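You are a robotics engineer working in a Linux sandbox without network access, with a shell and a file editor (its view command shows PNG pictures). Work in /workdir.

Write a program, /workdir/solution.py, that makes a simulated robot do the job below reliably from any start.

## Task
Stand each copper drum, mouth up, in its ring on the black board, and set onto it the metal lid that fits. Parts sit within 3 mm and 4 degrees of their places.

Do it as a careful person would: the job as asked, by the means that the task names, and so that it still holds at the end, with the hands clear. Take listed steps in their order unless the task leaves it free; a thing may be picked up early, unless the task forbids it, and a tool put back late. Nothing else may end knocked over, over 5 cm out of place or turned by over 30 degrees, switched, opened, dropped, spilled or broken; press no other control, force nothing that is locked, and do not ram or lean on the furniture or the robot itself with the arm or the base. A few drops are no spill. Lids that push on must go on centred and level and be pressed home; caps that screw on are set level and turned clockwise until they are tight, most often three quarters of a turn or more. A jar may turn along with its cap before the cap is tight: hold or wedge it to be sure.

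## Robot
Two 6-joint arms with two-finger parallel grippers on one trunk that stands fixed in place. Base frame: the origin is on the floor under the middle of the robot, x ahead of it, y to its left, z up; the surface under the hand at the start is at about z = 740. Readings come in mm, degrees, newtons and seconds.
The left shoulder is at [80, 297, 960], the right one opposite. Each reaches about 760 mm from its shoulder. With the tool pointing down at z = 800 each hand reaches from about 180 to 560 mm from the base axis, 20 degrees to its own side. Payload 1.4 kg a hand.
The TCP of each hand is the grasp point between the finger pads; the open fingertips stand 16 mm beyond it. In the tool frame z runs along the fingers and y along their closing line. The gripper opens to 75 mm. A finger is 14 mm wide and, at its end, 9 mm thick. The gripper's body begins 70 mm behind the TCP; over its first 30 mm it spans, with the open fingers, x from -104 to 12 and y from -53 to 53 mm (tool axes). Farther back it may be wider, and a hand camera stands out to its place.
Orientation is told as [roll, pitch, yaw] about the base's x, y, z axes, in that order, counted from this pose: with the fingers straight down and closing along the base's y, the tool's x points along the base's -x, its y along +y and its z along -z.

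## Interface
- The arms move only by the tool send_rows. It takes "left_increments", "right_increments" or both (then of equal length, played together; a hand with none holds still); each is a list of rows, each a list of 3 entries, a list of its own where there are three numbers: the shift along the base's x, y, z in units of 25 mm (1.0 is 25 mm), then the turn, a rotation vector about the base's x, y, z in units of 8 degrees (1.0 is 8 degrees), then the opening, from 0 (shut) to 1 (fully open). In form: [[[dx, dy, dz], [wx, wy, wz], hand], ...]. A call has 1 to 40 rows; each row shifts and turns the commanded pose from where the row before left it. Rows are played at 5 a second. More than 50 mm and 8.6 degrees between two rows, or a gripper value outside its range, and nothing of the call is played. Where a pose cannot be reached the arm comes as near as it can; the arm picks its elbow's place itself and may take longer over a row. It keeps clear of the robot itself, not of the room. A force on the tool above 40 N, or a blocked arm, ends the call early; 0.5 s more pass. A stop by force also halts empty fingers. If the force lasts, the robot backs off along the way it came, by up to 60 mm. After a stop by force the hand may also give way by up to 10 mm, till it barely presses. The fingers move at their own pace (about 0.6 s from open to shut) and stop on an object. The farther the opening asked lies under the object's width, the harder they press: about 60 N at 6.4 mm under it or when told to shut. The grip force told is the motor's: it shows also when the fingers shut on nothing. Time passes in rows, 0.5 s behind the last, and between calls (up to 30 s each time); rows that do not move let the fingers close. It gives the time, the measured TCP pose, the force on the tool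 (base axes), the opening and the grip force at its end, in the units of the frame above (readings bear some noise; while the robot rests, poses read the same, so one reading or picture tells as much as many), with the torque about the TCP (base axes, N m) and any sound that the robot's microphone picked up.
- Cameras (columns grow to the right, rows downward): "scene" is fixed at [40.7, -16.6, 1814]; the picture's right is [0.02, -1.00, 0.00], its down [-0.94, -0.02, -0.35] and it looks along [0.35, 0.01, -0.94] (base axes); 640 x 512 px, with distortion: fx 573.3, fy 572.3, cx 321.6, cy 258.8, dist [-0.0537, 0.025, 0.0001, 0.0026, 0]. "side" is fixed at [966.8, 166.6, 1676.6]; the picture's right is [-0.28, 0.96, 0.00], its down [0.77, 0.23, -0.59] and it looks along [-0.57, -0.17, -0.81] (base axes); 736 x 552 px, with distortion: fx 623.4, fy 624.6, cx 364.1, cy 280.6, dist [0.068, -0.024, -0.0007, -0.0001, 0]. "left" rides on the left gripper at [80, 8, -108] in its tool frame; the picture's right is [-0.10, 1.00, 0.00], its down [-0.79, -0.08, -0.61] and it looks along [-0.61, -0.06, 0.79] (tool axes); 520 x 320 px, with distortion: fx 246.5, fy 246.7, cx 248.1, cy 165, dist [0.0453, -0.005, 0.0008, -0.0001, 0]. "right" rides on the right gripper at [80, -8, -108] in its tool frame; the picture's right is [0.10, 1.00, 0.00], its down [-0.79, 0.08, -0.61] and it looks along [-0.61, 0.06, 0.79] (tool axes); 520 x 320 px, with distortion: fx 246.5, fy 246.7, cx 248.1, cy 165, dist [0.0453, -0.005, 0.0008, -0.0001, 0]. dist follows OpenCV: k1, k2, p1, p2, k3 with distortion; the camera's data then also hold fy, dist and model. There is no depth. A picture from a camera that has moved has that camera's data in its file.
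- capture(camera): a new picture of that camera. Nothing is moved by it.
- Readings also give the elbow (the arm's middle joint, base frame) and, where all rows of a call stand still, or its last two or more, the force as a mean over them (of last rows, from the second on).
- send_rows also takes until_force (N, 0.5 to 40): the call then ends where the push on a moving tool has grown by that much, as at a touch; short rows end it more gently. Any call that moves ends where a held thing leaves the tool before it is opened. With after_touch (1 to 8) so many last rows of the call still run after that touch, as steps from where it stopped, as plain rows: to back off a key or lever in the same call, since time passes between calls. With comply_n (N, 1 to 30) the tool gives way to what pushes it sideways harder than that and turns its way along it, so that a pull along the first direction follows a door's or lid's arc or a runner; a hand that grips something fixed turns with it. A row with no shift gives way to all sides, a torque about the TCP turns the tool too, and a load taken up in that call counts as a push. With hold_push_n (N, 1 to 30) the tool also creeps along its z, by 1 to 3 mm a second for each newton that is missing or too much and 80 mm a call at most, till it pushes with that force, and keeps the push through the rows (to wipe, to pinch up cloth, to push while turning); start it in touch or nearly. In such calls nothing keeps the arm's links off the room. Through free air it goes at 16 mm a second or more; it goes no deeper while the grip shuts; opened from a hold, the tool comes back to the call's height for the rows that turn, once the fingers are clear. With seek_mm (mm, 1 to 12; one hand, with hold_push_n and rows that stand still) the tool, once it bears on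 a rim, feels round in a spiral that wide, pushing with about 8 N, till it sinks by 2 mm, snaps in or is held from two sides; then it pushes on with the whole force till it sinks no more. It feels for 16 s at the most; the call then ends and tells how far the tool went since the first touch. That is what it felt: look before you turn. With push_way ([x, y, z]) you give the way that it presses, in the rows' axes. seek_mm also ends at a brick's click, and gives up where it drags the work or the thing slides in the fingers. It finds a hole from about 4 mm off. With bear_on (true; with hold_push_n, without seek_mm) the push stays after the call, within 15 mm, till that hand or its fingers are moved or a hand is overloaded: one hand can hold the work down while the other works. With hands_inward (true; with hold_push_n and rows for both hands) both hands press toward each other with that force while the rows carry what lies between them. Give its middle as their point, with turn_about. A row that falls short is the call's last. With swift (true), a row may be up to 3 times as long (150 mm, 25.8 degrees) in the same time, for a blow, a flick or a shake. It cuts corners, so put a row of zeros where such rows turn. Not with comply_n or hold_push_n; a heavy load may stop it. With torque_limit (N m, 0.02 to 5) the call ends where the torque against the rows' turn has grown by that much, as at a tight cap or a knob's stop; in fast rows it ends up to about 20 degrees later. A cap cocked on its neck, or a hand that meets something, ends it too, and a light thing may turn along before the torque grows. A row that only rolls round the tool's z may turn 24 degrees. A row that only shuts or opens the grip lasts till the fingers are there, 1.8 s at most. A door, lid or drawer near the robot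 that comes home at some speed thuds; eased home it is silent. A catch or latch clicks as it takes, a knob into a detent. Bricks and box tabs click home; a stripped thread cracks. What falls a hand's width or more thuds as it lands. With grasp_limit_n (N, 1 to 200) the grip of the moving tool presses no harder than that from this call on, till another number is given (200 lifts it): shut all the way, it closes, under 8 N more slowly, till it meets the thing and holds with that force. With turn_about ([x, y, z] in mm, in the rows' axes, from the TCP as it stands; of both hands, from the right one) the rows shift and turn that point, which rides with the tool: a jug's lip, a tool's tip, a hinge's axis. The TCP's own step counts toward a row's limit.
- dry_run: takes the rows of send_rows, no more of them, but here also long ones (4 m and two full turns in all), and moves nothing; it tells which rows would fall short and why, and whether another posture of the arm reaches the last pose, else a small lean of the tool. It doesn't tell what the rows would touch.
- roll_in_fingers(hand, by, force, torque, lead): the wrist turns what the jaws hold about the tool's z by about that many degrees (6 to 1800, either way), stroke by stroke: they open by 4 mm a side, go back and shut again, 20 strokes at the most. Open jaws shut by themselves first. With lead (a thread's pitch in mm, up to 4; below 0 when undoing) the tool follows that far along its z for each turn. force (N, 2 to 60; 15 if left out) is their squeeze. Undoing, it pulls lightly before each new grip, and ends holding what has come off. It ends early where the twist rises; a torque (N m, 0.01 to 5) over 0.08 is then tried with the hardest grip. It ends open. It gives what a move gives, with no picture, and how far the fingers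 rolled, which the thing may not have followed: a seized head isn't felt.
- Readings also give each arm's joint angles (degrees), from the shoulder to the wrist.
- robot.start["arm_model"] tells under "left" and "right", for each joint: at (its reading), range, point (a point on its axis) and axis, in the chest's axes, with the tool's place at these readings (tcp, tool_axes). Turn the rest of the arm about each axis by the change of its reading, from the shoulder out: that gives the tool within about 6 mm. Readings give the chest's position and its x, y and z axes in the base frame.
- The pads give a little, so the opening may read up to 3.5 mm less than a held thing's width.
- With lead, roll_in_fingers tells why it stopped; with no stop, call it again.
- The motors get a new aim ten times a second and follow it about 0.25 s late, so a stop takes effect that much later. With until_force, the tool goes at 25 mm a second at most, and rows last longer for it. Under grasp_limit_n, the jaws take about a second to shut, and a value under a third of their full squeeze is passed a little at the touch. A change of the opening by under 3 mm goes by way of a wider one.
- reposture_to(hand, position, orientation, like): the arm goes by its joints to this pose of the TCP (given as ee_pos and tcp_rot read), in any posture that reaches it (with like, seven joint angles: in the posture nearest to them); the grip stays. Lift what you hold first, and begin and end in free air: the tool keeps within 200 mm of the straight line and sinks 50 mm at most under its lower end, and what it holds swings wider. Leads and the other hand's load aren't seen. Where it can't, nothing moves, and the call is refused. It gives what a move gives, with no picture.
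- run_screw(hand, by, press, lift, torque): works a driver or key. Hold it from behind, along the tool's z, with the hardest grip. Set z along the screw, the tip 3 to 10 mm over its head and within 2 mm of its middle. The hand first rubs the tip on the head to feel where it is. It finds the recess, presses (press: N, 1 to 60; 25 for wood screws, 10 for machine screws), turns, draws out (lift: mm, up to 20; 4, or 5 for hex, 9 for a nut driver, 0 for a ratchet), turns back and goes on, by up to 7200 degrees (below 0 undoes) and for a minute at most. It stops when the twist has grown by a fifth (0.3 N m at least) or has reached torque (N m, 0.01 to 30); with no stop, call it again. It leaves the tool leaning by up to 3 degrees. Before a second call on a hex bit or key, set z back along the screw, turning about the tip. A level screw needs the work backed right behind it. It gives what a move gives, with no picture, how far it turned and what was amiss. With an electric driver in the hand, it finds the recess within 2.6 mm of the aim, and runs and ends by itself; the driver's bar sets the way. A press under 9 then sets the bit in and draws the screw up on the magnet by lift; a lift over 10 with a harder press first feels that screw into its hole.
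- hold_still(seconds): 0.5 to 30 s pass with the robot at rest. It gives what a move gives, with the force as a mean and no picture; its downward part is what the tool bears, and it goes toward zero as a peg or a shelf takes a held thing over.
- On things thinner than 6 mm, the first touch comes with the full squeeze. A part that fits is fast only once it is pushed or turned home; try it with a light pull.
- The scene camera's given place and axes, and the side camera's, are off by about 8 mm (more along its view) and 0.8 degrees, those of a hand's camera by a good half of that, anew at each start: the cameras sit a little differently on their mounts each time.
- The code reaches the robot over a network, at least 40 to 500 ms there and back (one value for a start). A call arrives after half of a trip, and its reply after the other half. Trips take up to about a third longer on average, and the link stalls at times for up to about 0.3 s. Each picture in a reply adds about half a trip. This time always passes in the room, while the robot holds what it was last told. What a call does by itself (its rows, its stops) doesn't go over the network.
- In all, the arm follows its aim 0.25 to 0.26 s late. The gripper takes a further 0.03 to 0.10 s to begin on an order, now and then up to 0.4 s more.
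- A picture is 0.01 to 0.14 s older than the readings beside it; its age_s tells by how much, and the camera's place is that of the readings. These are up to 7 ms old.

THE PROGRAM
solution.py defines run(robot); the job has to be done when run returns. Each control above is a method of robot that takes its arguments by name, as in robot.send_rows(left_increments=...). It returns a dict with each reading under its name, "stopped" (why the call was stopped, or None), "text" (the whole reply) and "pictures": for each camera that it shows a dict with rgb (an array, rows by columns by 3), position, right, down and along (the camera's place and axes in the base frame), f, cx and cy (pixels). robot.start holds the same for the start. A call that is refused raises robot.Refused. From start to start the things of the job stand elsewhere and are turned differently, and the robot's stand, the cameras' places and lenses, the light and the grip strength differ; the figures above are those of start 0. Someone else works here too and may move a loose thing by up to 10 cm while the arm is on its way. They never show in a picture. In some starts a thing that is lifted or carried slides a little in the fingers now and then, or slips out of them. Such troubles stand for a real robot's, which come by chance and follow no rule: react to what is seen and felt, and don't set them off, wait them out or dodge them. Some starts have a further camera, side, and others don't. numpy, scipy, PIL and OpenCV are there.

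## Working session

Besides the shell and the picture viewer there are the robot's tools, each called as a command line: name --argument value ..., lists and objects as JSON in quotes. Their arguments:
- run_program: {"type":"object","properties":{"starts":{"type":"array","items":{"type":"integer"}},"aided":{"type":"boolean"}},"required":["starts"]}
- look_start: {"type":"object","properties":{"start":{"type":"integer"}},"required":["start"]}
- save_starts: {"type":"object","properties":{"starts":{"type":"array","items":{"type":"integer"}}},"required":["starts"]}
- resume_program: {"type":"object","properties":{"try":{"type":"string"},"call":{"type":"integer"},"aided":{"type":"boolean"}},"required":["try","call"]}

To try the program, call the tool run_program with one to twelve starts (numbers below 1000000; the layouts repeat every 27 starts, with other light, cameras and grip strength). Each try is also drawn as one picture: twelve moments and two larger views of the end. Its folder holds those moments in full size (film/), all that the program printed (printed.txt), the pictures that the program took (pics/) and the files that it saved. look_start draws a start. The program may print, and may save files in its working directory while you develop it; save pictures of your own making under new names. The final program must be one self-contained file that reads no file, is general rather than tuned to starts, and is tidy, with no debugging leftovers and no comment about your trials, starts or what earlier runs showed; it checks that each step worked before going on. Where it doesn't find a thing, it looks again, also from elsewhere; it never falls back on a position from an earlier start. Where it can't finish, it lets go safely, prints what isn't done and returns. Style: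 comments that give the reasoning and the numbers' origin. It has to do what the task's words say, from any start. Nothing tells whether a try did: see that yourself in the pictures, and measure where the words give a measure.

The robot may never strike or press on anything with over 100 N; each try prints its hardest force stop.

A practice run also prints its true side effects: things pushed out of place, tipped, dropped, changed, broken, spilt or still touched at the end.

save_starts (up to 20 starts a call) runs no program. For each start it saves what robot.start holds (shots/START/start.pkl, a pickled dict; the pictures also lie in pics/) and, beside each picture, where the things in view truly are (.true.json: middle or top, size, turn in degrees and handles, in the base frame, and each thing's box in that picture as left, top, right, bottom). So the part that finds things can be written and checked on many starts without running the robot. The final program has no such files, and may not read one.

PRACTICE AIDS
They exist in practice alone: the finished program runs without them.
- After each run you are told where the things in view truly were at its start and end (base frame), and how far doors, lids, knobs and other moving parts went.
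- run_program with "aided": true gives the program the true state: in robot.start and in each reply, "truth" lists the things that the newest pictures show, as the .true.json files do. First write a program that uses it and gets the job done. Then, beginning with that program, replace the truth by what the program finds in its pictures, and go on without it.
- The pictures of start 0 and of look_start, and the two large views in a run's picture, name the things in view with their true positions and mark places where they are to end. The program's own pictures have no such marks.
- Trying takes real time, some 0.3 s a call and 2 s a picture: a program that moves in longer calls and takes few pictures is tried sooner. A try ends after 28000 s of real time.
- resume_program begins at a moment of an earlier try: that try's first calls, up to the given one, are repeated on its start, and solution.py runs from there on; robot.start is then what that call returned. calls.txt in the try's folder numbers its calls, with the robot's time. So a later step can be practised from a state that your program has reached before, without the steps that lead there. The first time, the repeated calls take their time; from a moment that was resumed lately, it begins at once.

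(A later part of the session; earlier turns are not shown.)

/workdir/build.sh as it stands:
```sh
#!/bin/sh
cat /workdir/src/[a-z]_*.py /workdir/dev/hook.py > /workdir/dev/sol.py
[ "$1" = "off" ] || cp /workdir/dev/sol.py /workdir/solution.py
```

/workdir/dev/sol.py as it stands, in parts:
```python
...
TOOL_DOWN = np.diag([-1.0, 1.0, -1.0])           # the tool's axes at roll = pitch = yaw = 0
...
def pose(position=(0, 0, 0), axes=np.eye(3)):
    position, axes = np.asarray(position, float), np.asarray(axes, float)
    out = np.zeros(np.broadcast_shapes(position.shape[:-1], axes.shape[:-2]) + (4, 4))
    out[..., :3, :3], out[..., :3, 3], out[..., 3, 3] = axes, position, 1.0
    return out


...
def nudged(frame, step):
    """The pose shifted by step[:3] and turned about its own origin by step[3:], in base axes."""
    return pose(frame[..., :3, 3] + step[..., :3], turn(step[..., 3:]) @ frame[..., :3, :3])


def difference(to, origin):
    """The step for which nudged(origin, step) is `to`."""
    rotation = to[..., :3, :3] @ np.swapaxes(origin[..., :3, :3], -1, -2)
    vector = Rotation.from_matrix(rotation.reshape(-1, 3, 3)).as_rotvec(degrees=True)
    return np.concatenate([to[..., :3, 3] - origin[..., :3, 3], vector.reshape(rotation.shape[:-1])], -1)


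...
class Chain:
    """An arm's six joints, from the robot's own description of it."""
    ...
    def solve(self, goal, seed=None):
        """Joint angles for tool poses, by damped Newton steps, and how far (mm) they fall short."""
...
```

```bash
cd /workdir && cat > dev/chk.py <<'E'
import sys, pickle, numpy as np
sys.path.insert(0, 'dev')
from sol import *
np.set_printoptions(suppress=True, linewidth=220, precision=2, formatter={'float': lambda x: f"{x:6.2f}"})
L = pickle.load(open(sys.argv[1] + '/log.pkl', 'rb')); side = sys.argv[2]; a, b = map(int, sys.argv[3:5])
ch = Chain(L[0][2], side); cmd = None; t0 = 0
def P(p, r): return pose(p, Rotation.from_euler("xyz", r, degrees=True).as_matrix() @ TOOL_DOWN)
for i, (k, kw, o) in enumerate(L):
    if k == 'reposture_to' and kw['hand'] == side: cmd = P(kw['position'], kw['orientation'])
    if k == 'send_rows' and side + '_increments' in kw:
        mn = 180
        for r in kw[side + '_increments']:
            cmd = nudged(cmd, np.r_[np.array(r[0]) * 25, np.array(r[1]) * 8])
            if a <= i <= b: mn = min(mn, ch.solve(cmd)[0][2])
        q = np.delete(o[side + '_joint angles'], 2)
        if a <= i <= b: print(i, len(kw[side + '_increments']), f"{o['time_s'] - t0:.1f}s", 'q', q, 'aim-q', ch.solve(cmd, q)[0] - q, 'cart', difference(cmd, P(o[side + '_ee_pos'], o[side + '_tcp_rot'])), f'min elbow {mn:.0f}', [x for x in o['text'].split('\n') if not x.startswith(('left', 'right', 'chest', 'time'))])
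    t0 = o.get('time_s', t0)
E
python3 dev/chk.py runs/008_start5 right 189 232
```

```text
189 7 2.1s q [ 30.90  26.70  95.70  58.60  88.20  21.70] aim-q [ -0.34  -0.86  -0.57   0.20   0.08  -0.10] cart [  3.86  -0.20   6.86   0.57  -1.10  -0.25] min elbow 95 []
191 4 2.3s q [ 30.80  24.90  91.40  64.70  88.20  21.60] aim-q [ -0.24  -0.80  -0.52  -0.01   0.08   0.00] cart [  3.68   0.34   5.94   0.62  -1.19  -0.25] min elbow 91 []
192 21 4.9s q [-72.50   4.50  96.20  81.90  89.40   0.20] aim-q [ -0.10  -0.28  -0.37   0.04  -0.09  -0.08] cart [  0.09  -0.97   2.31  -0.52  -0.36   0.06] min elbow 92 []
195 13 5.3s q [-49.80  55.10  41.20  79.90  88.10  70.70] aim-q [  0.39   1.94  -2.51   0.83  -0.17   0.70] cart [  5.42  -0.52  -4.55   0.24  -0.05  -0.22] min elbow 39 []
196 6 1.9s q [-49.30  66.70  33.80  82.00  88.60  71.30] aim-q [  0.15   0.96  -0.60  -0.06   0.39   0.46] cart [  0.44  -0.51  -6.27  -0.00   0.52  -0.36] min elbow 33 []
198 6 2.7s q [-49.20  65.30  44.20  72.80  89.40  71.70] aim-q [  0.05   1.38  -2.02   1.09   0.38   0.04] cart [ -0.36  -0.89  -3.51   0.13   0.66   0.09] min elbow 37 []
199 4 1.5s q [-49.40  65.20  44.90  72.40  89.40  71.20] aim-q [ -0.14   1.71  -3.57   2.12   0.43  -0.14] cart [ -0.10  -3.85   0.69  -0.10   0.48   0.07] min elbow 41 []
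200 4 1.5s q [-49.50  65.40  44.00  73.50  89.40  71.20] aim-q [ -0.04   1.81  -3.03   1.38   0.40  -0.14] cart [  0.32  -3.59  -2.91  -0.10   0.45   0.16] min elbow 41 []
201 4 1.6s q [-49.30  65.60  43.40  74.20  89.40  71.20] aim-q [  0.10   1.84  -2.79   1.04   0.40  -0.12] cart [  1.71  -2.44  -4.16  -0.16   0.39   0.27] min elbow 41 []
203 5 2.3s q [-49.60  67.70  46.10  69.60  89.70  71.10] aim-q [ -0.17   1.17  -0.56  -0.36   0.18  -0.02] cart [ -1.63  -1.78  -7.72   0.08   0.33  -0.20] min elbow 45 []
204 4 1.5s q [-49.60  66.60  46.80  68.20  89.50  71.00] aim-q [ -0.16  -0.07  -2.54   0.98  -0.25   0.08] cart [  4.17  -7.45  11.19  -1.06  -1.20  -0.27] min elbow 44 []
206 2 2.1s q [-49.60  66.60  46.80  68.20  89.40  71.00] aim-q [ -0.16  -0.07  -2.54   0.98  -0.15   0.08] cart [  4.07  -6.95  10.89  -1.00  -1.12  -0.27] min elbow 44 []
207 6 1.9s q [-49.60  64.30  44.70  72.90  89.40  71.00] aim-q [ -0.13   0.21  -3.67   1.74  -0.15   0.08] cart [  5.34  -6.72  14.29  -1.22  -1.22  -0.15] min elbow 41 []
209 6 2.9s q [-49.80  57.90  42.00  79.60  89.30  71.00] aim-q [ -0.15  -0.19  -2.06   0.69  -0.53  -0.26] cart [  3.55  -3.85  10.62  -0.86  -1.41   0.11] min elbow 40 []
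210 32 0.9s q [-49.80  57.80  42.10  79.50  89.20  70.70] aim-q [ 62.14 -39.64  64.57 -22.29  -1.59 -68.15] cart [-68.26 410.24   4.00   2.77  -0.37 130.32] min elbow 42 ['stopped in row 1 (right hand): the held thing left the tool; the commanded pose is now the measured one']
212 2 1.1s q [-49.80  58.20  41.30  80.20  89.20  70.70] aim-q [ -0.04   0.47  -0.10  -0.22  -0.05   0.20] cart [  0.53  -0.89  -3.24   0.10   0.04  -0.24] min elbow 41 []
213 2 2.4s q [-49.80  58.10  41.50  80.10  89.20  70.70] aim-q [ -0.04   0.57  -0.30  -0.12  -0.05   0.20] cart [  0.33  -1.09  -3.54   0.23   0.07  -0.24] min elbow 41 []
214 7 1.8s q [-49.70  59.60  32.70  87.60  89.20  70.90] aim-q [ -0.14   3.56  -8.84   5.89  -0.05  -0.00] cart [ -0.67  -0.37   8.73   0.41   0.34  -0.04] min elbow 24 []
215 13 3.3s q [-72.40   5.40  98.30  79.30  88.30   0.40] aim-q [  0.01  -0.07  -3.34   3.61   0.08  -0.19] cart [ -0.91   1.39  15.16   0.17   0.14   0.09] min elbow 36 []
218 30 8.9s q [-39.80  56.50  43.20  78.20  89.20 -88.70] aim-q [  0.15   0.98  -3.69   2.52   0.28  -0.61] cart [  2.15  -1.66   8.63  -0.38   0.08   0.77] min elbow 39 []
219 5 1.7s q [-39.90  65.50  39.40  78.40  88.80 -89.20] aim-q [ -0.11   1.77  -5.11   3.35  -0.18  -0.55] cart [  2.83  -2.58   6.83   0.16  -0.23   0.45] min elbow 34 []
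221 4 2.1s q [-40.10  65.20  44.10  72.20  88.70 -89.60] aim-q [ -0.08   0.07  -1.29   1.30  -0.11  -0.34] cart [ -0.17  -0.92   4.84   0.14  -0.01   0.21] min elbow 40 []
222 4 1.5s q [-40.00  66.60  44.00  72.10  88.60 -88.80] aim-q [ -0.16   0.29  -2.30   2.38  -0.01  -0.19] cart [ -1.29  -1.11   7.35   0.32   0.27  -0.05] min elbow 42 []
223 4 1.5s q [-40.00  66.50  44.00  72.40  88.60 -89.30] aim-q [ -0.16  -1.19  -2.28   2.08  -0.01  -0.53] cart [  2.99  -4.22  20.20  -0.89  -1.06   0.39] min elbow 42 []
224 4 1.5s q [-40.00  66.50  43.30  72.70  88.70 -89.50] aim-q [ -0.22  -1.55  -1.58   1.78   0.27  -0.37] cart [  1.04  -4.54  19.72  -1.08  -0.84   0.20] min elbow 42 []
226 4 2.2s q [-40.10  66.20  47.70  66.90  88.70 -89.50] aim-q [ -0.26  -0.69  -0.38   1.07   0.45  -0.42] cart [ -2.61  -2.37   7.92  -0.33   0.29   0.14] min elbow 44 []
227 4 1.5s q [-40.10  66.20  48.00  66.60  88.80 -89.50] aim-q [ -0.30  -0.67  -1.72   2.17   0.42  -0.42] cart [ -1.44  -3.83  13.31  -0.45   0.11   0.10] min elbow 46 []
228 4 1.6s q [-40.20  66.10  48.30  66.40  88.80 -89.60] aim-q [ -0.25  -0.57  -2.08   2.37   0.49  -0.32] cart [ -1.43  -4.45  14.53  -0.55   0.11   0.06] min elbow 46 []
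229 4 1.5s q [-40.20  66.10  48.30  66.30  88.80 -89.60] aim-q [ -0.28  -0.57  -2.08   2.47   0.53  -0.32] cart [ -1.45  -4.39  14.66  -0.58   0.14   0.12] min elbow 46 []
231 4 2.2s q [-40.30  66.10  49.10  66.50  88.90 -89.60] aim-q [ -0.22  -0.91  -1.26   1.97   0.58  -0.37] cart [ -1.99  -3.80  13.27  -0.56   0.23   0.13] min elbow 47 []
232 4 1.5s q [-40.30  66.20  48.50  66.70  89.10 -89.60] aim-q [ -0.22  -1.08  -1.75   1.76   0.44  -0.37] cart [  1.22  -5.54  17.09  -1.02  -0.52   0.13] min elbow 47 []
```

```bash
cd /workdir && cat > solution.py <<'E'
import numpy as np
def run(robot):
    for yaw, lean in ((-120, 0), (-45, 0)):
        p = np.array([375., -610, 840])
        r = robot.reposture_to(hand='right', position=list(p), orientation=[0, lean, yaw])
        u = np.array([1, -1, 0]) / 2 ** .5
        for step, n in [(8, 3)] * 4 + [(3, 3)] * 12 + [(0, 5)] * 2 + [(-3, 3)] * 12 + [(-8, 3)] * 3:
            rows = [[list(u * step / n / 25), [0, 0, 0], 1]] * n + [[[0, 0, 0], [0, 0, 0], 1]]
            d = robot.dry_run(right_increments=rows)
            r = robot.send_rows(right_increments=rows); p += u * step
            print(step, p.round(1), (np.array(r['right_ee_pos']) - p).round(1), r['right_tcp_rot'], r['right_joint angles'], r['stopped'], d['text'].replace('\n', ' ')[:150])
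    import pickle
E
cat >> solution.py <<'E'
E
```

```text
(no output)
```

run_program --starts '[0]' --aided true

```text
start 0: the program ran to its end; ended at 117 s after 134 calls; force stops 0; side effects: none; picture: runs/009_start0/film.png
truly, at the start (base frame, mm): small sample drum middle [364.0, 347.0, 766.0], turned -102.0 degrees; small sample lid middle [494.0, -105.0, 764.0], turned -90.0 degrees; medium sample drum middle [527.0, 267.0, 770.0], turned 7.0 degrees; medium sample lid middle [439.0, -393.0, 764.0], turned 138.0 degrees; large sample drum middle [505.0, 37.0, 774.0], turned -90.0 degrees; large sample lid middle [569.0, -285.0, 764.0], turned -172.0 degrees
truly, at the end (base frame, mm): small sample drum middle [364.0, 347.0, 766.0], turned -102.0 degrees; small sample lid middle [494.0, -105.0, 764.0], turned -90.0 degrees; medium sample drum middle [527.0, 267.0, 770.0], turned 7.0 degrees; medium sample lid middle [439.0, -393.0, 764.0], turned 138.0 degrees; large sample drum middle [505.0, 37.0, 774.0], turned -90.0 degrees; large sample lid middle [569.0, -285.0, 764.0], turned -172.0 degrees
0.1, -0.8, -45.3] [-44.6, 77.8, 0.0, 13.5, 87.9, 90.1, 0.7] None right hand would fall short: row 1 (row 1: joint 4 at its end (1 is at the shoulder); short by 3.0 mm and 0.0 degrees; no clear posture reaches the la
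0 [ 423.1 -658.1  840. ] [-18.3  18.5 -10.3] [-0.1, -0.8, -45.3] [-44.6, 77.8, 0.0, 13.5, 87.9, 90.1, 0.7] None every row is in reach
0 [ 423.1 -658.1  840. ] [-18.3  18.5 -10.2] [-0.1, -0.8, -45.2] [-44.6, 77.7, 0.0, 13.5, 87.9, 90.1, 0.7] None every row is in reach
-3 [ 421. -656.  840.] [-15.7  15.7  -6.7] [-0.1, -1.3, -45.3] [-44.6, 76.5, 0.0, 15.2, 87.0, 90.1, 0.7] None every row is in reach
-3 [ 418.8 -653.8  840. ] [-11.4  11.3   9. ] [-0.1, -4.0, -45.2] [-44.6, 68.1, 0.0, 28.0, 79.8, 90.1, 0.7] None every row is in reach
-3 [ 416.7 -651.7  840. ] [-17.3  17.4  -8.8] [-0.1, -0.6, -45.2] [-44.6, 69.0, 0.0, 30.8, 79.6, 90.1, 0.7] None every row is in reach
-3 [ 414.6 -649.6  840. ] [-16.7  16.8  -9.5] [-0.1, -0.6, -45.2] [-44.6, 67.5, 0.0, 34.0, 77.9, 90.1, 0.7] None every row is in reach
-3 [ 412.5 -647.5  840. ] [-15.9  16.6  -9.7] [-0.1, -0.6, -45.2] [-44.6, 66.1, 0.0, 36.8, 76.6, 90.1, 0.7] None every row is in reach
-3 [ 410.4 -645.4  840. ] [-16.   16.6  -9.5] [-0.1, -0.7, -45.2] [-44.6, 64.3, 0.0, 40.1, 74.9, 90.1, 0.7] None every row is in reach
-3 [ 408.2 -643.2  840. ] [-16.   16.2  -8.9] [-0.1, -0.7, -45.2] [-44.6, 62.9, 0.0, 42.8, 73.6, 90.1, 0.7] None every row is in reach
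-3 [ 406.1 -641.1  840. ] [-16.1  16.3  -9.3] [-0.1, -0.7, -45.2] [-44.6, 61.6, 0.0, 45.4, 72.3, 90.1, 0.7] None every row is in reach
-3 [ 404. -639.  840.] [-16.8  17.3  -8.8] [-0.1, -0.7, -45.2] [-44.5, 60.0, 0.0, 48.2, 71.1, 90.1, 0.7] None every row is in reach
-3 [ 401.9 -636.9  840. ] [-15.9  16.8  -9.4] [-0.1, -0.6, -45.2] [-44.5, 59.3, 0.0, 49.8, 70.3, 90.1, 0.7] None every row is in reach
-3 [ 399.7 -634.7  840. ] [-15.9  15.7  -8.5] [-0.1, -0.8, -45.2] [-44.6, 58.3, 0.0, 51.5, 69.5, 90.1, 0.7] None every row is in reach
-3 [ 397.6 -632.6  840. ] [-16.   16.4  -9.3] [-0.1, -0.6, -45.2] [-44.5, 57.2, 0.0, 53.6, 68.5, 90.1, 0.7] None every row is in reach
-8 [ 392. -627.  840.] [-16.   16.5  -9.8] [-0.1, -0.7, -45.2] [-44.5, 54.6, 0.0, 58.7, 66.0, 90.1, 0.7] None every row is in reach
-8 [ 386.3 -621.3  840. ] [-15.5  15.9  -9. ] [-0.1, -0.7, -45.2] [-44.5, 52.3, 0.0, 62.7, 64.2, 90.1, 0.7] None every row is in reach
-8 [ 380.7 -615.7  840. ] [-15.4  16.3  -7.7] [-0.1, -0.8, -45.2] [-44.5, 50.0, 0.0, 66.7, 62.5, 90.1, 0.7] None every row is in reach
```

```bash
cd /workdir && cut -c1-260 $(ls -d runs/*start0 | tail -1)/printed.txt; ./build.sh
```

```text
8 [ 380.7 -615.7  840. ] [-0.9 -1.3  2.7] [0.5, -0.4, -119.6] [-49.9, 47.6, 0.0, 68.7, 63.2, 90.2, 69.7] None every row is in reach
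8 [ 386.3 -621.3  840. ] [-1.3 -1.6  2.8] [0.5, -0.4, -119.7] [-49.9, 49.8, 0.0, 64.8, 64.9, 90.2, 69.8] None every row is in reach
8 [ 392. -627.  840.] [-1.3 -0.9  3.4] [0.5, -0.4, -119.7] [-49.8, 51.8, 0.0, 61.0, 66.6, 90.2, 69.9] None every row is in reach
8 [ 397.6 -632.6  840. ] [-0.8 -1.7  3.6] [0.5, -0.4, -119.7] [-49.7, 54.4, 0.0, 56.0, 68.9, 90.2, 70.0] None every row is in reach
3 [ 399.7 -634.7  840. ] [-0.6 -2.3  3.6] [0.5, -0.4, -119.7] [-49.7, 55.6, 0.0, 53.8, 70.0, 90.2, 70.0] None every row is in reach
3 [ 401.9 -636.9  840. ] [-1.3 -1.4  3.8] [0.5, -0.4, -119.6] [-49.7, 56.3, 0.0, 52.4, 70.7, 90.2, 70.0] None every row is in reach
3 [ 404. -639.  840.] [-1.1 -1.6  4.4] [0.6, -0.5, -119.7] [-49.6, 57.3, 0.0, 50.5, 71.5, 90.2, 70.0] None every row is in reach
3 [ 406.1 -641.1  840. ] [-0.8 -2.   5.1] [0.5, -0.4, -119.7] [-49.6, 58.7, 0.0, 47.7, 73.0, 90.2, 70.0] None every row is in reach
3 [ 408.2 -643.2  840. ] [-1.4 -1.7  3.9] [0.5, -0.4, -119.6] [-49.6, 59.7, 0.0, 46.1, 73.6, 90.2, 70.0] None every row is in reach
3 [ 410.4 -645.4  840. ] [-1.5 -1.8  4.1] [0.5, -0.4, -119.7] [-49.6, 60.8, 0.0, 43.8, 74.7, 90.2, 70.0] None every row is in reach
3 [ 412.5 -647.5  840. ] [-0.6 -1.9  4.2] [0.6, -0.4, -119.7] [-49.5, 62.5, 0.0, 40.6, 76.2, 90.2, 70.1] None every row is in reach
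3 [ 414.6 -649.6  840. ] [-0.4 -2.1  4.3] [0.6, -0.4, -119.7] [-49.5, 64.0, 0.0, 37.6, 77.7, 90.2, 70.2] None every row is in reach
3 [ 416.7 -651.7  840. ] [-1.2 -1.6  3.7] [0.5, -0.4, -119.7] [-49.5, 65.3, 0.0, 35.2, 78.8, 90.2, 70.2] None every row is in reach
3 [ 418.8 -653.8  840. ] [-1.3 -2.2  5.5] [0.6, -0.5, -119.7] [-49.5, 67.4, 0.0, 30.8, 81.1, 90.2, 70.2] None every row is in reach
3 [ 421. -656.  840.] [  6.8 -11.6   4.9] [3.4, -1.5, -119.7] [-49.5, 69.8, 0.0, 26.1, 80.4, 90.2, 70.2] None every row is in reach
3 [ 423.1 -658.1  840. ] [ 13.9 -19.5 -13.6] [4.9, -2.0, -119.8] [-49.4, 75.6, 0.0, 18.7, 80.4, 90.2, 70.2] None every row is in reach
0 [ 423.1 -658.1  840. ] [ 17.  -23.1  -6.3] [6.3, -2.5, -119.8] [-49.4, 76.0, 0.0, 16.2, 81.0, 90.2, 70.2] None every row is in reach
0 [ 423.1 -658.1  840. ] [ 17.  -23.1  -6.3] [6.3, -2.5, -119.8] [-49.4, 76.0, 0.0, 16.2, 81.0, 90.2, 70.3] None every row is in reach
-3 [ 421. -656.  840.] [ 11.7 -15.9 -14.5] [3.6, -1.5, -119.7] [-49.4, 73.4, 0.0, 23.3, 79.4, 90.2, 70.3] None every row is in reach
-3 [ 418.8 -653.8  840. ] [-0.  -2.2 -4.9] [-0.1, -0.2, -119.7] [-49.4, 69.7, 0.0, 28.6, 81.7, 90.2, 70.3] None every row is in reach
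-3 [ 416.7 -651.7  840. ] [-2.7  1.  -6.4] [-1.2, 0.2, -119.7] [-49.4, 67.9, 0.0, 32.6, 80.7, 90.2, 70.3] None every row is in reach
-3 [ 414.6 -649.6  840. ] [-2.2  0.5 -7. ] [-1.2, 0.2, -119.7] [-49.5, 66.6, 0.0, 35.2, 79.4, 90.2, 70.3] None every row is in reach
-3 [ 412.5 -647.5  840. ] [-2.  -0.1 -8. ] [-1.2, 0.2, -119.7] [-49.5, 65.2, 0.0, 38.3, 77.7, 90.2, 70.2] None every row is in reach
-3 [ 410.4 -645.4  840. ] [-2.1  0.9 -8. ] [-1.1, 0.2, -119.7] [-49.5, 63.2, 0.0, 42.0, 75.8, 90.2, 70.3] None every row is in reach
-3 [ 408.2 -643.2  840. ] [-2.5  1.3 -7.9] [-1.2, 0.2, -119.7] [-49.5, 61.7, 0.0, 45.1, 74.5, 90.2, 70.2] None every row is in reach
-3 [ 406.1 -641.1  840. ] [-1.7  1.5 -8. ] [-1.2, 0.2, -119.7] [-49.4, 60.7, 0.0, 47.0, 73.5, 90.2, 70.3] None every row is in reach
-3 [ 404. -639.  840.] [-2.3  1.5 -7.4] [-1.1, 0.2, -119.8] [-49.5, 59.3, 0.0, 49.6, 72.3, 90.2, 70.2] None every row is in reach
-3 [ 401.9 -636.9  840. ] [-1.2  1.4 -6.9] [-1.1, 0.2, -119.7] [-49.5, 58.4, 0.0, 51.0, 71.7, 90.2, 70.3] None every row is in reach
-3 [ 399.7 -634.7  840. ] [-1.8  0.9 -7.6] [-1.1, 0.2, -119.8] [-49.6, 57.3, 0.0, 53.3, 70.5, 90.2, 70.2] None every row is in reach
-3 [ 397.6 -632.6  840. ] [-1.2  1.1 -6.6] [-1.1, 0.2, -119.8] [-49.5, 56.4, 0.0, 54.8, 69.9, 90.2, 70.2] None every row is in reach
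-8 [ 392. -627.  840.] [-1.6  1.8 -6.5] [-1.1, 0.2, -119.8] [-49.6, 53.6, 0.0, 60.0, 67.5, 90.2, 70.2] None every row is in reach
-8 [ 386.3 -621.3  840. ] [ 0.3  0.9 -5.6] [-1.0, 0.2, -119.8] [-49.6, 51.8, 0.0, 63.1, 66.1, 90.2, 70.2] None every row is in reach
-8 [ 380.7 -615.7  840. ] [ 0.3  1.2 -5.6] [-1.0, 0.2, -119.9] [-49.6, 49.6, 0.0, 67.2, 64.3, 90.2, 70.2] None every row is in reach
8 [ 380.7 -615.7  840. ] [ 0.7 -1.6  3.3] [-0.1, -0.5, -45.6] [-44.7, 57.2, 0.0, 50.9, 71.4, 90.1, 1.0] None every row is in reach
8 [ 386.3 -621.3  840. ] [ 0.4 -1.   4.8] [-0.1, -0.5, -45.6] [-44.7, 59.8, 0.0, 45.5, 74.1, 90.1, 1.0] None every row is in reach
8 [ 392. -627.  840.] [ 0.4 -1.3  5.3] [-0.1, -0.6, -45.6] [-44.7, 63.7, 0.0, 38.1, 77.7, 90.1, 0.9] None every row is in reach
8 [ 397.6 -632.6  840. ] [ 4.7 -5.6  2.2] [-0.1, -1.9, -45.6] [-44.7, 69.0, 0.0, 28.1, 81.0, 90.1, 0.9] None every row is in reach
3 [ 399.7 -634.7  840. ] [ 21.  -22.4  -8. ] [0.0, -7.0, -45.6] [-44.7, 73.0, 0.0, 21.8, 78.1, 90.1, 0.9] None every row is in reach
3 [ 401.9 -636.9  840. ] [ 19.  -20.2 -10.2] [0.0, -6.7, -45.5] [-44.7, 74.6, 0.0, 19.2, 79.5, 90.1, 0.8] None every row is in reach
3 [ 404. -639.  840.] [ 17.6 -17.7 -10.1] [0.0, -6.7, -45.4] [-44.6, 75.7, 0.0, 16.9, 80.6, 90.1, 0.8] None right hand would fall short: row 2 (row 2: joint 4 at its end (1 is at the shoulder); short by 3.0 mm and 0.0 degrees; no clear posture reaches the la
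3 [ 406.1 -641.1  840. ] [ 13.8 -13.8 -13. ] [-0.1, -5.9, -45.4] [-44.6, 77.0, 0.0, 15.1, 82.0, 90.1, 0.8] None every row is in reach
3 [ 408.2 -643.2  840. ] [  2.   -2.4 -13.6] [-0.1, -2.7, -45.3] [-44.6, 78.0, 0.0, 13.4, 85.8, 90.1, 0.7] None every row is in reach
3 [ 410.4 -645.4  840. ] [ -6.6   6.5 -20.3] [-0.1, 0.0, -45.3] [-44.6, 79.4, 0.0, 12.6, 88.0, 90.1, 0.7] None every row is in reach
3 [ 412.5 -647.5  840. ] [ -9.2   8.1 -10.8] [-0.1, -0.5, -45.3] [-44.7, 78.0, 0.0, 13.2, 88.3, 90.1, 0.6] None every row is in reach
3 [ 414.6 -649.6  840. ] [-11.3  10.2 -10.7] [-0.1, -0.5, -45.3] [-44.7, 78.0, 0.0, 13.2, 88.3, 90.1, 0.6] None every row is in reach
3 [ 416.7 -651.7  840. ] [-13.1  12.3 -12.6] [-0.1, -0.5, -45.3] [-44.7, 78.3, 0.0, 12.9, 88.2, 90.1, 0.6] None every row is in reach
3 [ 418.8 -653.8  840. ] [-15.2  14.4 -12.5] [-0.1, -0.5, -45.3] [-44.7, 78.3, 0.0, 13.0, 88.2, 90.1, 0.6] None right hand would fall short: row 1 (row 1: joint 4 at its end (1 is at the shoulder); short by 3.0 mm and 0.0 degrees; no clear posture reaches the 
3 [ 421. -656.  840.] [-17.3  16.9 -10.9] [-0.1, -0.6, -45.2] [-44.6, 78.0, 0.0, 13.3, 88.2, 90.1, 0.6] None every row is in reach
3 [ 423.1 -658.1  840. ] [-18.4  18.5 -10.4] [-0.1, -0.8, -45.3] [-44.6, 77.8, 0.0, 13.5, 87.9, 90.1, 0.7] None right hand would fall short: row 1 (row 1: joint 4 at its end (1 is at the shoulder); short by 3.0 mm and 0.0 degrees; no clear posture reaches the 
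0 [ 423.1 -658.1  840. ] [-18.3  18.5 -10.3] [-0.1, -0.8, -45.3] [-44.6, 77.8, 0.0, 13.5, 87.9, 90.1, 0.7] None every row is in reach
0 [ 423.1 -658.1  840. ] [-18.3  18.5 -10.2] [-0.1, -0.8, -45.2] [-44.6, 77.7, 0.0, 13.5, 87.9, 90.1, 0.7] None every row is in reach
-3 [ 421. -656.  840.] [-15.7  15.7  -6.7] [-0.1, -1.3, -45.3] [-44.6, 76.5, 0.0, 15.2, 87.0, 90.1, 0.7] None every row is in reach
-3 [ 418.8 -653.8  840. ] [-11.4  11.3   9. ] [-0.1, -4.0, -45.2] [-44.6, 68.1, 0.0, 28.0, 79.8, 90.1, 0.7] None every row is in reach
-3 [ 416.7 -651.7  840. ] [-17.3  17.4  -8.8] [-0.1, -0.6, -45.2] [-44.6, 69.0, 0.0, 30.8, 79.6, 90.1, 0.7] None every row is in reach
-3 [ 414.6 -649.6  840. ] [-16.7  16.8  -9.5] [-0.1, -0.6, -45.2] [-44.6, 67.5, 0.0, 34.0, 77.9, 90.1, 0.7] None every row is in reach
-3 [ 412.5 -647.5  840. ] [-15.9  16.6  -9.7] [-0.1, -0.6, -45.2] [-44.6, 66.1, 0.0, 36.8, 76.6, 90.1, 0.7] None every row is in reach
-3 [ 410.4 -645.4  840. ] [-16.   16.6  -9.5] [-0.1, -0.7, -45.2] [-44.6, 64.3, 0.0, 40.1, 74.9, 90.1, 0.7] None every row is in reach
-3 [ 408.2 -643.2  840. ] [-16.   16.2  -8.9] [-0.1, -0.7, -45.2] [-44.6, 62.9, 0.0, 42.8, 73.6, 90.1, 0.7] None every row is in reach
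-3 [ 406.1 -641.1  840. ] [-16.1  16.3  -9.3] [-0.1, -0.7, -45.2] [-44.6, 61.6, 0.0, 45.4, 72.3, 90.1, 0.7] None every row is in reach
-3 [ 404. -639.  840.] [-16.8  17.3  -8.8] [-0.1, -0.7, -45.2] [-44.5, 60.0, 0.0, 48.2, 71.1, 90.1, 0.7] None every row is in reach
-3 [ 401.9 -636.9  840. ] [-15.9  16.8  -9.4] [-0.1, -0.6, -45.2] [-44.5, 59.3, 0.0, 49.8, 70.3, 90.1, 0.7] None every row is in reach
-3 [ 399.7 -634.7  840. ] [-15.9  15.7  -8.5] [-0.1, -0.8, -45.2] [-44.6, 58.3, 0.0, 51.5, 69.5, 90.1, 0.7] None every row is in reach
-3 [ 397.6 -632.6  840. ] [-16.   16.4  -9.3] [-0.1, -0.6, -45.2] [-44.5, 57.2, 0.0, 53.6, 68.5, 90.1, 0.7] None every row is in reach
-8 [ 392. -627.  840.] [-16.   16.5  -9.8] [-0.1, -0.7, -45.2] [-44.5, 54.6, 0.0, 58.7, 66.0, 90.1, 0.7] None every row is in reach
-8 [ 386.3 -621.3  840. ] [-15.5  15.9  -9. ] [-0.1, -0.7, -45.2] [-44.5, 52.3, 0.0, 62.7, 64.2, 90.1, 0.7] None every row is in reach
-8 [ 380.7 -615.7  840. ] [-15.4  16.3  -7.7] [-0.1, -0.8, -45.2] [-44.5, 50.0, 0.0, 66.7, 62.5, 90.1, 0.7] None every row is in reach
```

```bash
cd /workdir && export OMP_NUM_THREADS=1; (python3 dev/replay.py runs/008_start0 &  python3 dev/replay.py runs/008_start5; wait); python3 dev/ov.py runs/008_start5 162:lid 166:lid 175:lid 190:lid 220:lid 257:lid
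```

```text
runs/008_start0 185
runs/008_start5 326
```

View /tmp/m.png

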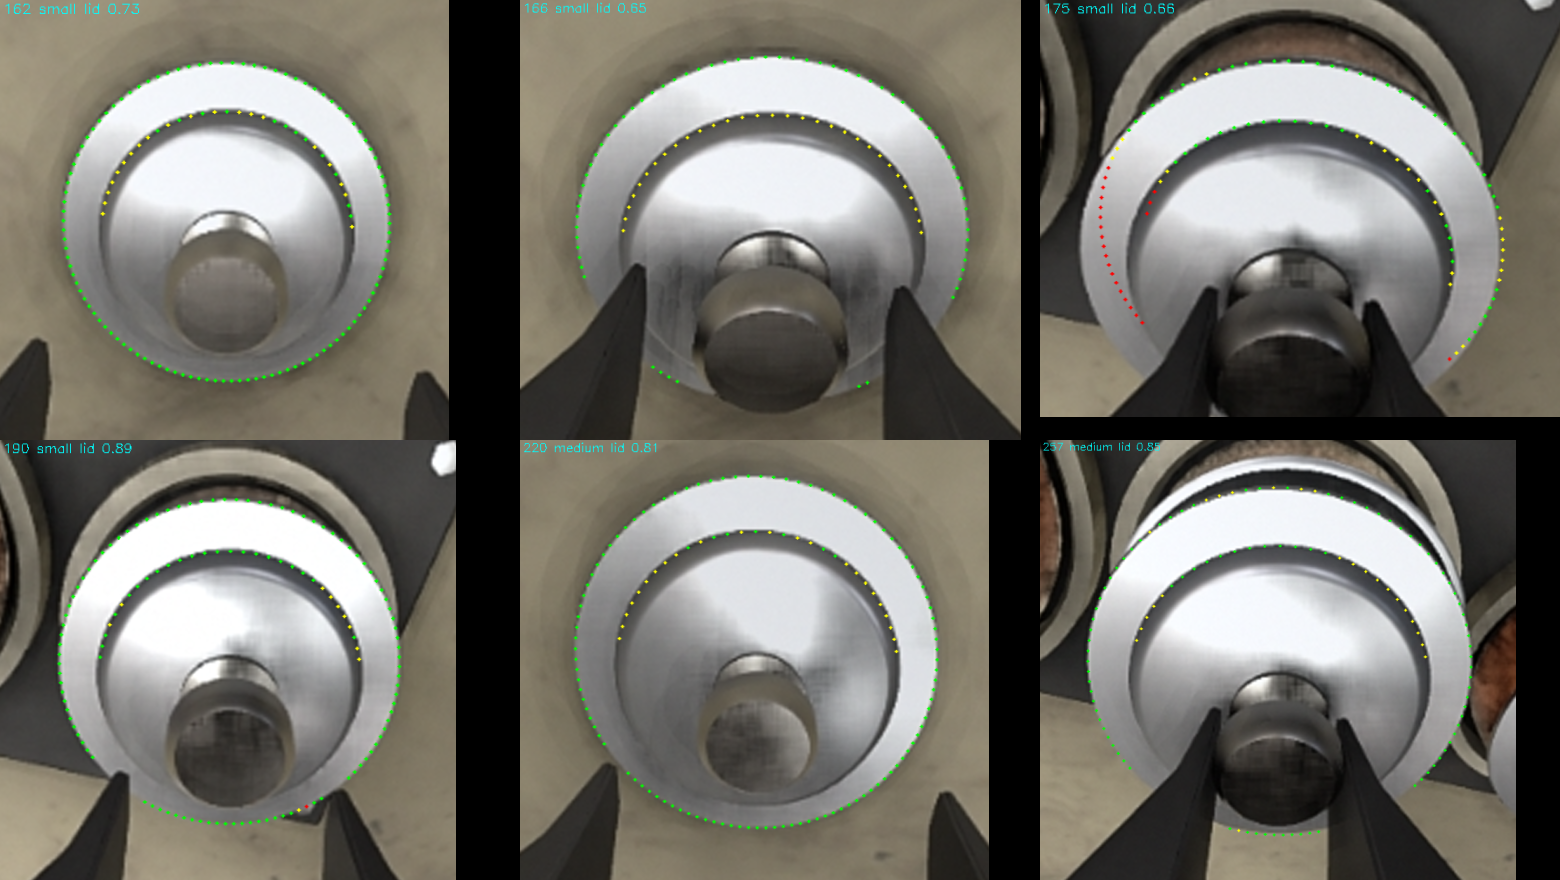

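```bash
cd /workdir && ls && wc -l src/* dev/hook.py && cat build.sh && cat src/a_geometry.py && cat dev/hook.py
```

```text
build.sh
dev
pics
runs
shots
solution.py
src
start0
summ.py
   98 src/a_geometry.py
  330 src/b_vision.py
  247 src/c_arm.py
  458 src/d_job.py
   40 dev/hook.py
 1173 total
#!/bin/sh
cat /workdir/src/[a-z]_*.py /workdir/dev/hook.py > /workdir/dev/sol.py
[ "$1" = "off" ] || cp /workdir/dev/sol.py /workdir/solution.py
"""Stand three copper drums in their rings on the black board, then set a lid on each.

The readings of these soft arms are degrees off, so nothing is placed by the readings alone:
  1. The fixed cameras find the board and the parts roughly, by their round edges.
  2. Each hand looks at the board from a few sides. That tells its joints' zero errors, and the
     fingers in its picture tell where its camera really sits.
  3. A drum is wider than the jaws open and is taken by its wall; a lid is taken by its knob. The hand
     camera steers the grasp, then measures the held part and its seat in one picture until they agree.
  4. Each placed part is inspected. Whatever was moved, lost or badly seated is found and taken again.

Units: mm and degrees. A pose is a 4 x 4 matrix in the base frame; a part's origin is the middle of its
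underside, with z along its axis.
"""
import itertools
from dataclasses import dataclass

import cv2
import numpy as np
from scipy.ndimage import gaussian_filter1d
from scipy.optimize import least_squares
from scipy.spatial.transform import Rotation

TABLE_Z = 740.0                                  # from the robot's description
TOOL_DOWN = np.diag([-1.0, 1.0, -1.0])           # the tool's axes at roll = pitch = yaw = 0
UP = np.array([0.0, 0.0, 1.0])

# The parts' dimensions, measured in close pictures. Tuples run small, medium, large.
SIZES = ("small", "medium", "large")
DRUM_RADIUS = (46.5, 53.5, 61.5)                 # over the rolled rim
DRUM_HEIGHT = (52.0, 60.0, 68.0)
WALL_INSET = 2.0                                 # from that radius to the middle of the wall
LID_RADIUS = (48.5, 55.5, 63.5)
DOME_RADIUS = (37.1, 43.0, 49.7)
PLUG_HEIGHT = 5.0                                # the plug under a lid's flange, which enters the drum
KNOB_RADIUS, KNOB_MIDDLE, LID_HEIGHT = 14.0, 41.0, 49.0
DRUM_WEIGHT, LID_WEIGHT = (2.0, 2.6, 3.3), (1.0, 1.3, 1.6)      # N, from how far the arm sags
BOARD_HALF_WIDTH, BOARD_ENDS, BOARD_HEIGHT = 76.0, (-215.0, 185.6), 5.0
RING_Y = (124.6, 0.0, -138.6)                    # along the board, from its medium ring
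RING_MARGIN, RING_TOP = 9.1, 23.0                # outer radius beyond the drum's; top over the table


# ---------------------------------------------------------------- poses

def turn(vector):
    """Rotation matrices for rotation vectors in degrees."""
    vector = np.asarray(vector, float)
    matrix = Rotation.from_rotvec(vector.reshape(-1, 3), degrees=True).as_matrix()
    return matrix.reshape(vector.shape[:-1] + (3, 3))


def pose(position=(0, 0, 0), axes=np.eye(3)):
    position, axes = np.asarray(position, float), np.asarray(axes, float)
    out = np.zeros(np.broadcast_shapes(position.shape[:-1], axes.shape[:-2]) + (4, 4))
    out[..., :3, :3], out[..., :3, 3], out[..., 3, 3] = axes, position, 1.0
    return out


def inverse(frame):
    return np.linalg.inv(frame)


def carry_points(frame, points):
    return points @ np.swapaxes(frame[..., :3, :3], -1, -2) + frame[..., None, :3, 3]


def shifted(frame, by):
    return pose(frame[..., :3, 3] + by, frame[..., :3, :3])


def nudged(frame, step):
    """The pose shifted by step[:3] and turned about its own origin by step[3:], in base axes."""
    return pose(frame[..., :3, 3] + step[..., :3], turn(step[..., 3:]) @ frame[..., :3, :3])


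def difference(to, origin):
    """The step for which nudged(origin, step) is `to`."""
    rotation = to[..., :3, :3] @ np.swapaxes(origin[..., :3, :3], -1, -2)
    vector = Rotation.from_matrix(rotation.reshape(-1, 3, 3)).as_rotvec(degrees=True)
    return np.concatenate([to[..., :3, 3] - origin[..., :3, 3], vector.reshape(rotation.shape[:-1])], -1)


def angle_between(a, b):
    return np.degrees(np.arctan2(np.linalg.norm(np.cross(a, b)), a @ b))


def swing(a, b):
    """The least rotation that takes direction a to direction b."""
    axis = np.cross(a, b)
    return turn(axis / (np.linalg.norm(axis) + 1e-12) * angle_between(a, b))


def grid(*ranges):
    return np.stack(np.meshgrid(*ranges, indexing="ij"), -1).reshape(-1, len(ranges)).astype(float)


def span(reach, step):
    return np.arange(-(reach // step), reach // step + 1) * step



# ======== development only
import pickle, time as _t
np.set_printoptions(suppress=True, linewidth=200, precision=1)
_REC = None
def note(*a):
    print(f"[{_REC.n:3d} p{_REC.pic:3d}]" if _REC else "", *[round(float(x), 2) if isinstance(x, (float, np.floating)) else x for x in a])
class _Rec:
    def __init__(s, r): s.r, s.start, s.Refused, s.log, s.n, s.pic = r, r.start, r.Refused, [], 0, 0; s.keep('start', {}, r.start)
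    def keep(s, k, kw, out):
        o = dict(out); o['pictures'] = {c: {a: b for a, b in p.items() if a != 'rgb'} for c, p in out['pictures'].items()}; s.log.append((k, kw, o))
    def __getattr__(s, k):
        def f(**kw):
            out = getattr(s.r, k)(**kw); s.n += 1; s.pic += k == 'capture'; s.keep(k, kw, out)
            if out.get('stopped'): note('STOPPED', out['stopped'])
            extra = [x for x in out if 'sound' in x or 'heard' in x or 'short' in x]
            if extra: note('EXTRA', {x: out[x] for x in extra})
            return out
        return f
_move = Arm.move
def _mv(self, goal, *a, **k):
    t0 = self.tool; _move(self, goal, *a, **k)
    note('      mv', self.side[0], goal[:3, 3], 'len', np.linalg.norm(goal[:3, 3] - t0[:3, 3]), 'err', difference(self.tool, goal), 'F', _REC.log[-1][2].get(self.side + '_wrist_force'))
Arm.move = _mv
_PLAYS = []
_play = Arm.play
def _pl(self, aims, *a, **k):
    j0, a0 = self.joints.copy(), self.aim.copy()
    try: return _play(self, aims, *a, **k)
    finally: _PLAYS.append((self.side, _REC.n, j0, a0, np.array(aims), self.joints.copy(), self.width, self.load, self.sag(self.joints), self.leads.copy()))
Arm.play = _pl
_run = run
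def run(robot):
    global _REC
    _REC = _Rec(robot); t = _t.process_time()
    try: _run(_REC)
    finally:
        print('cpu', _t.process_time() - t)
        if type(robot).__name__ != 'Replay': pickle.dump(_REC.log, open('log.pkl', 'wb')); pickle.dump(_PLAYS, open('plays.pkl', 'wb'))
```

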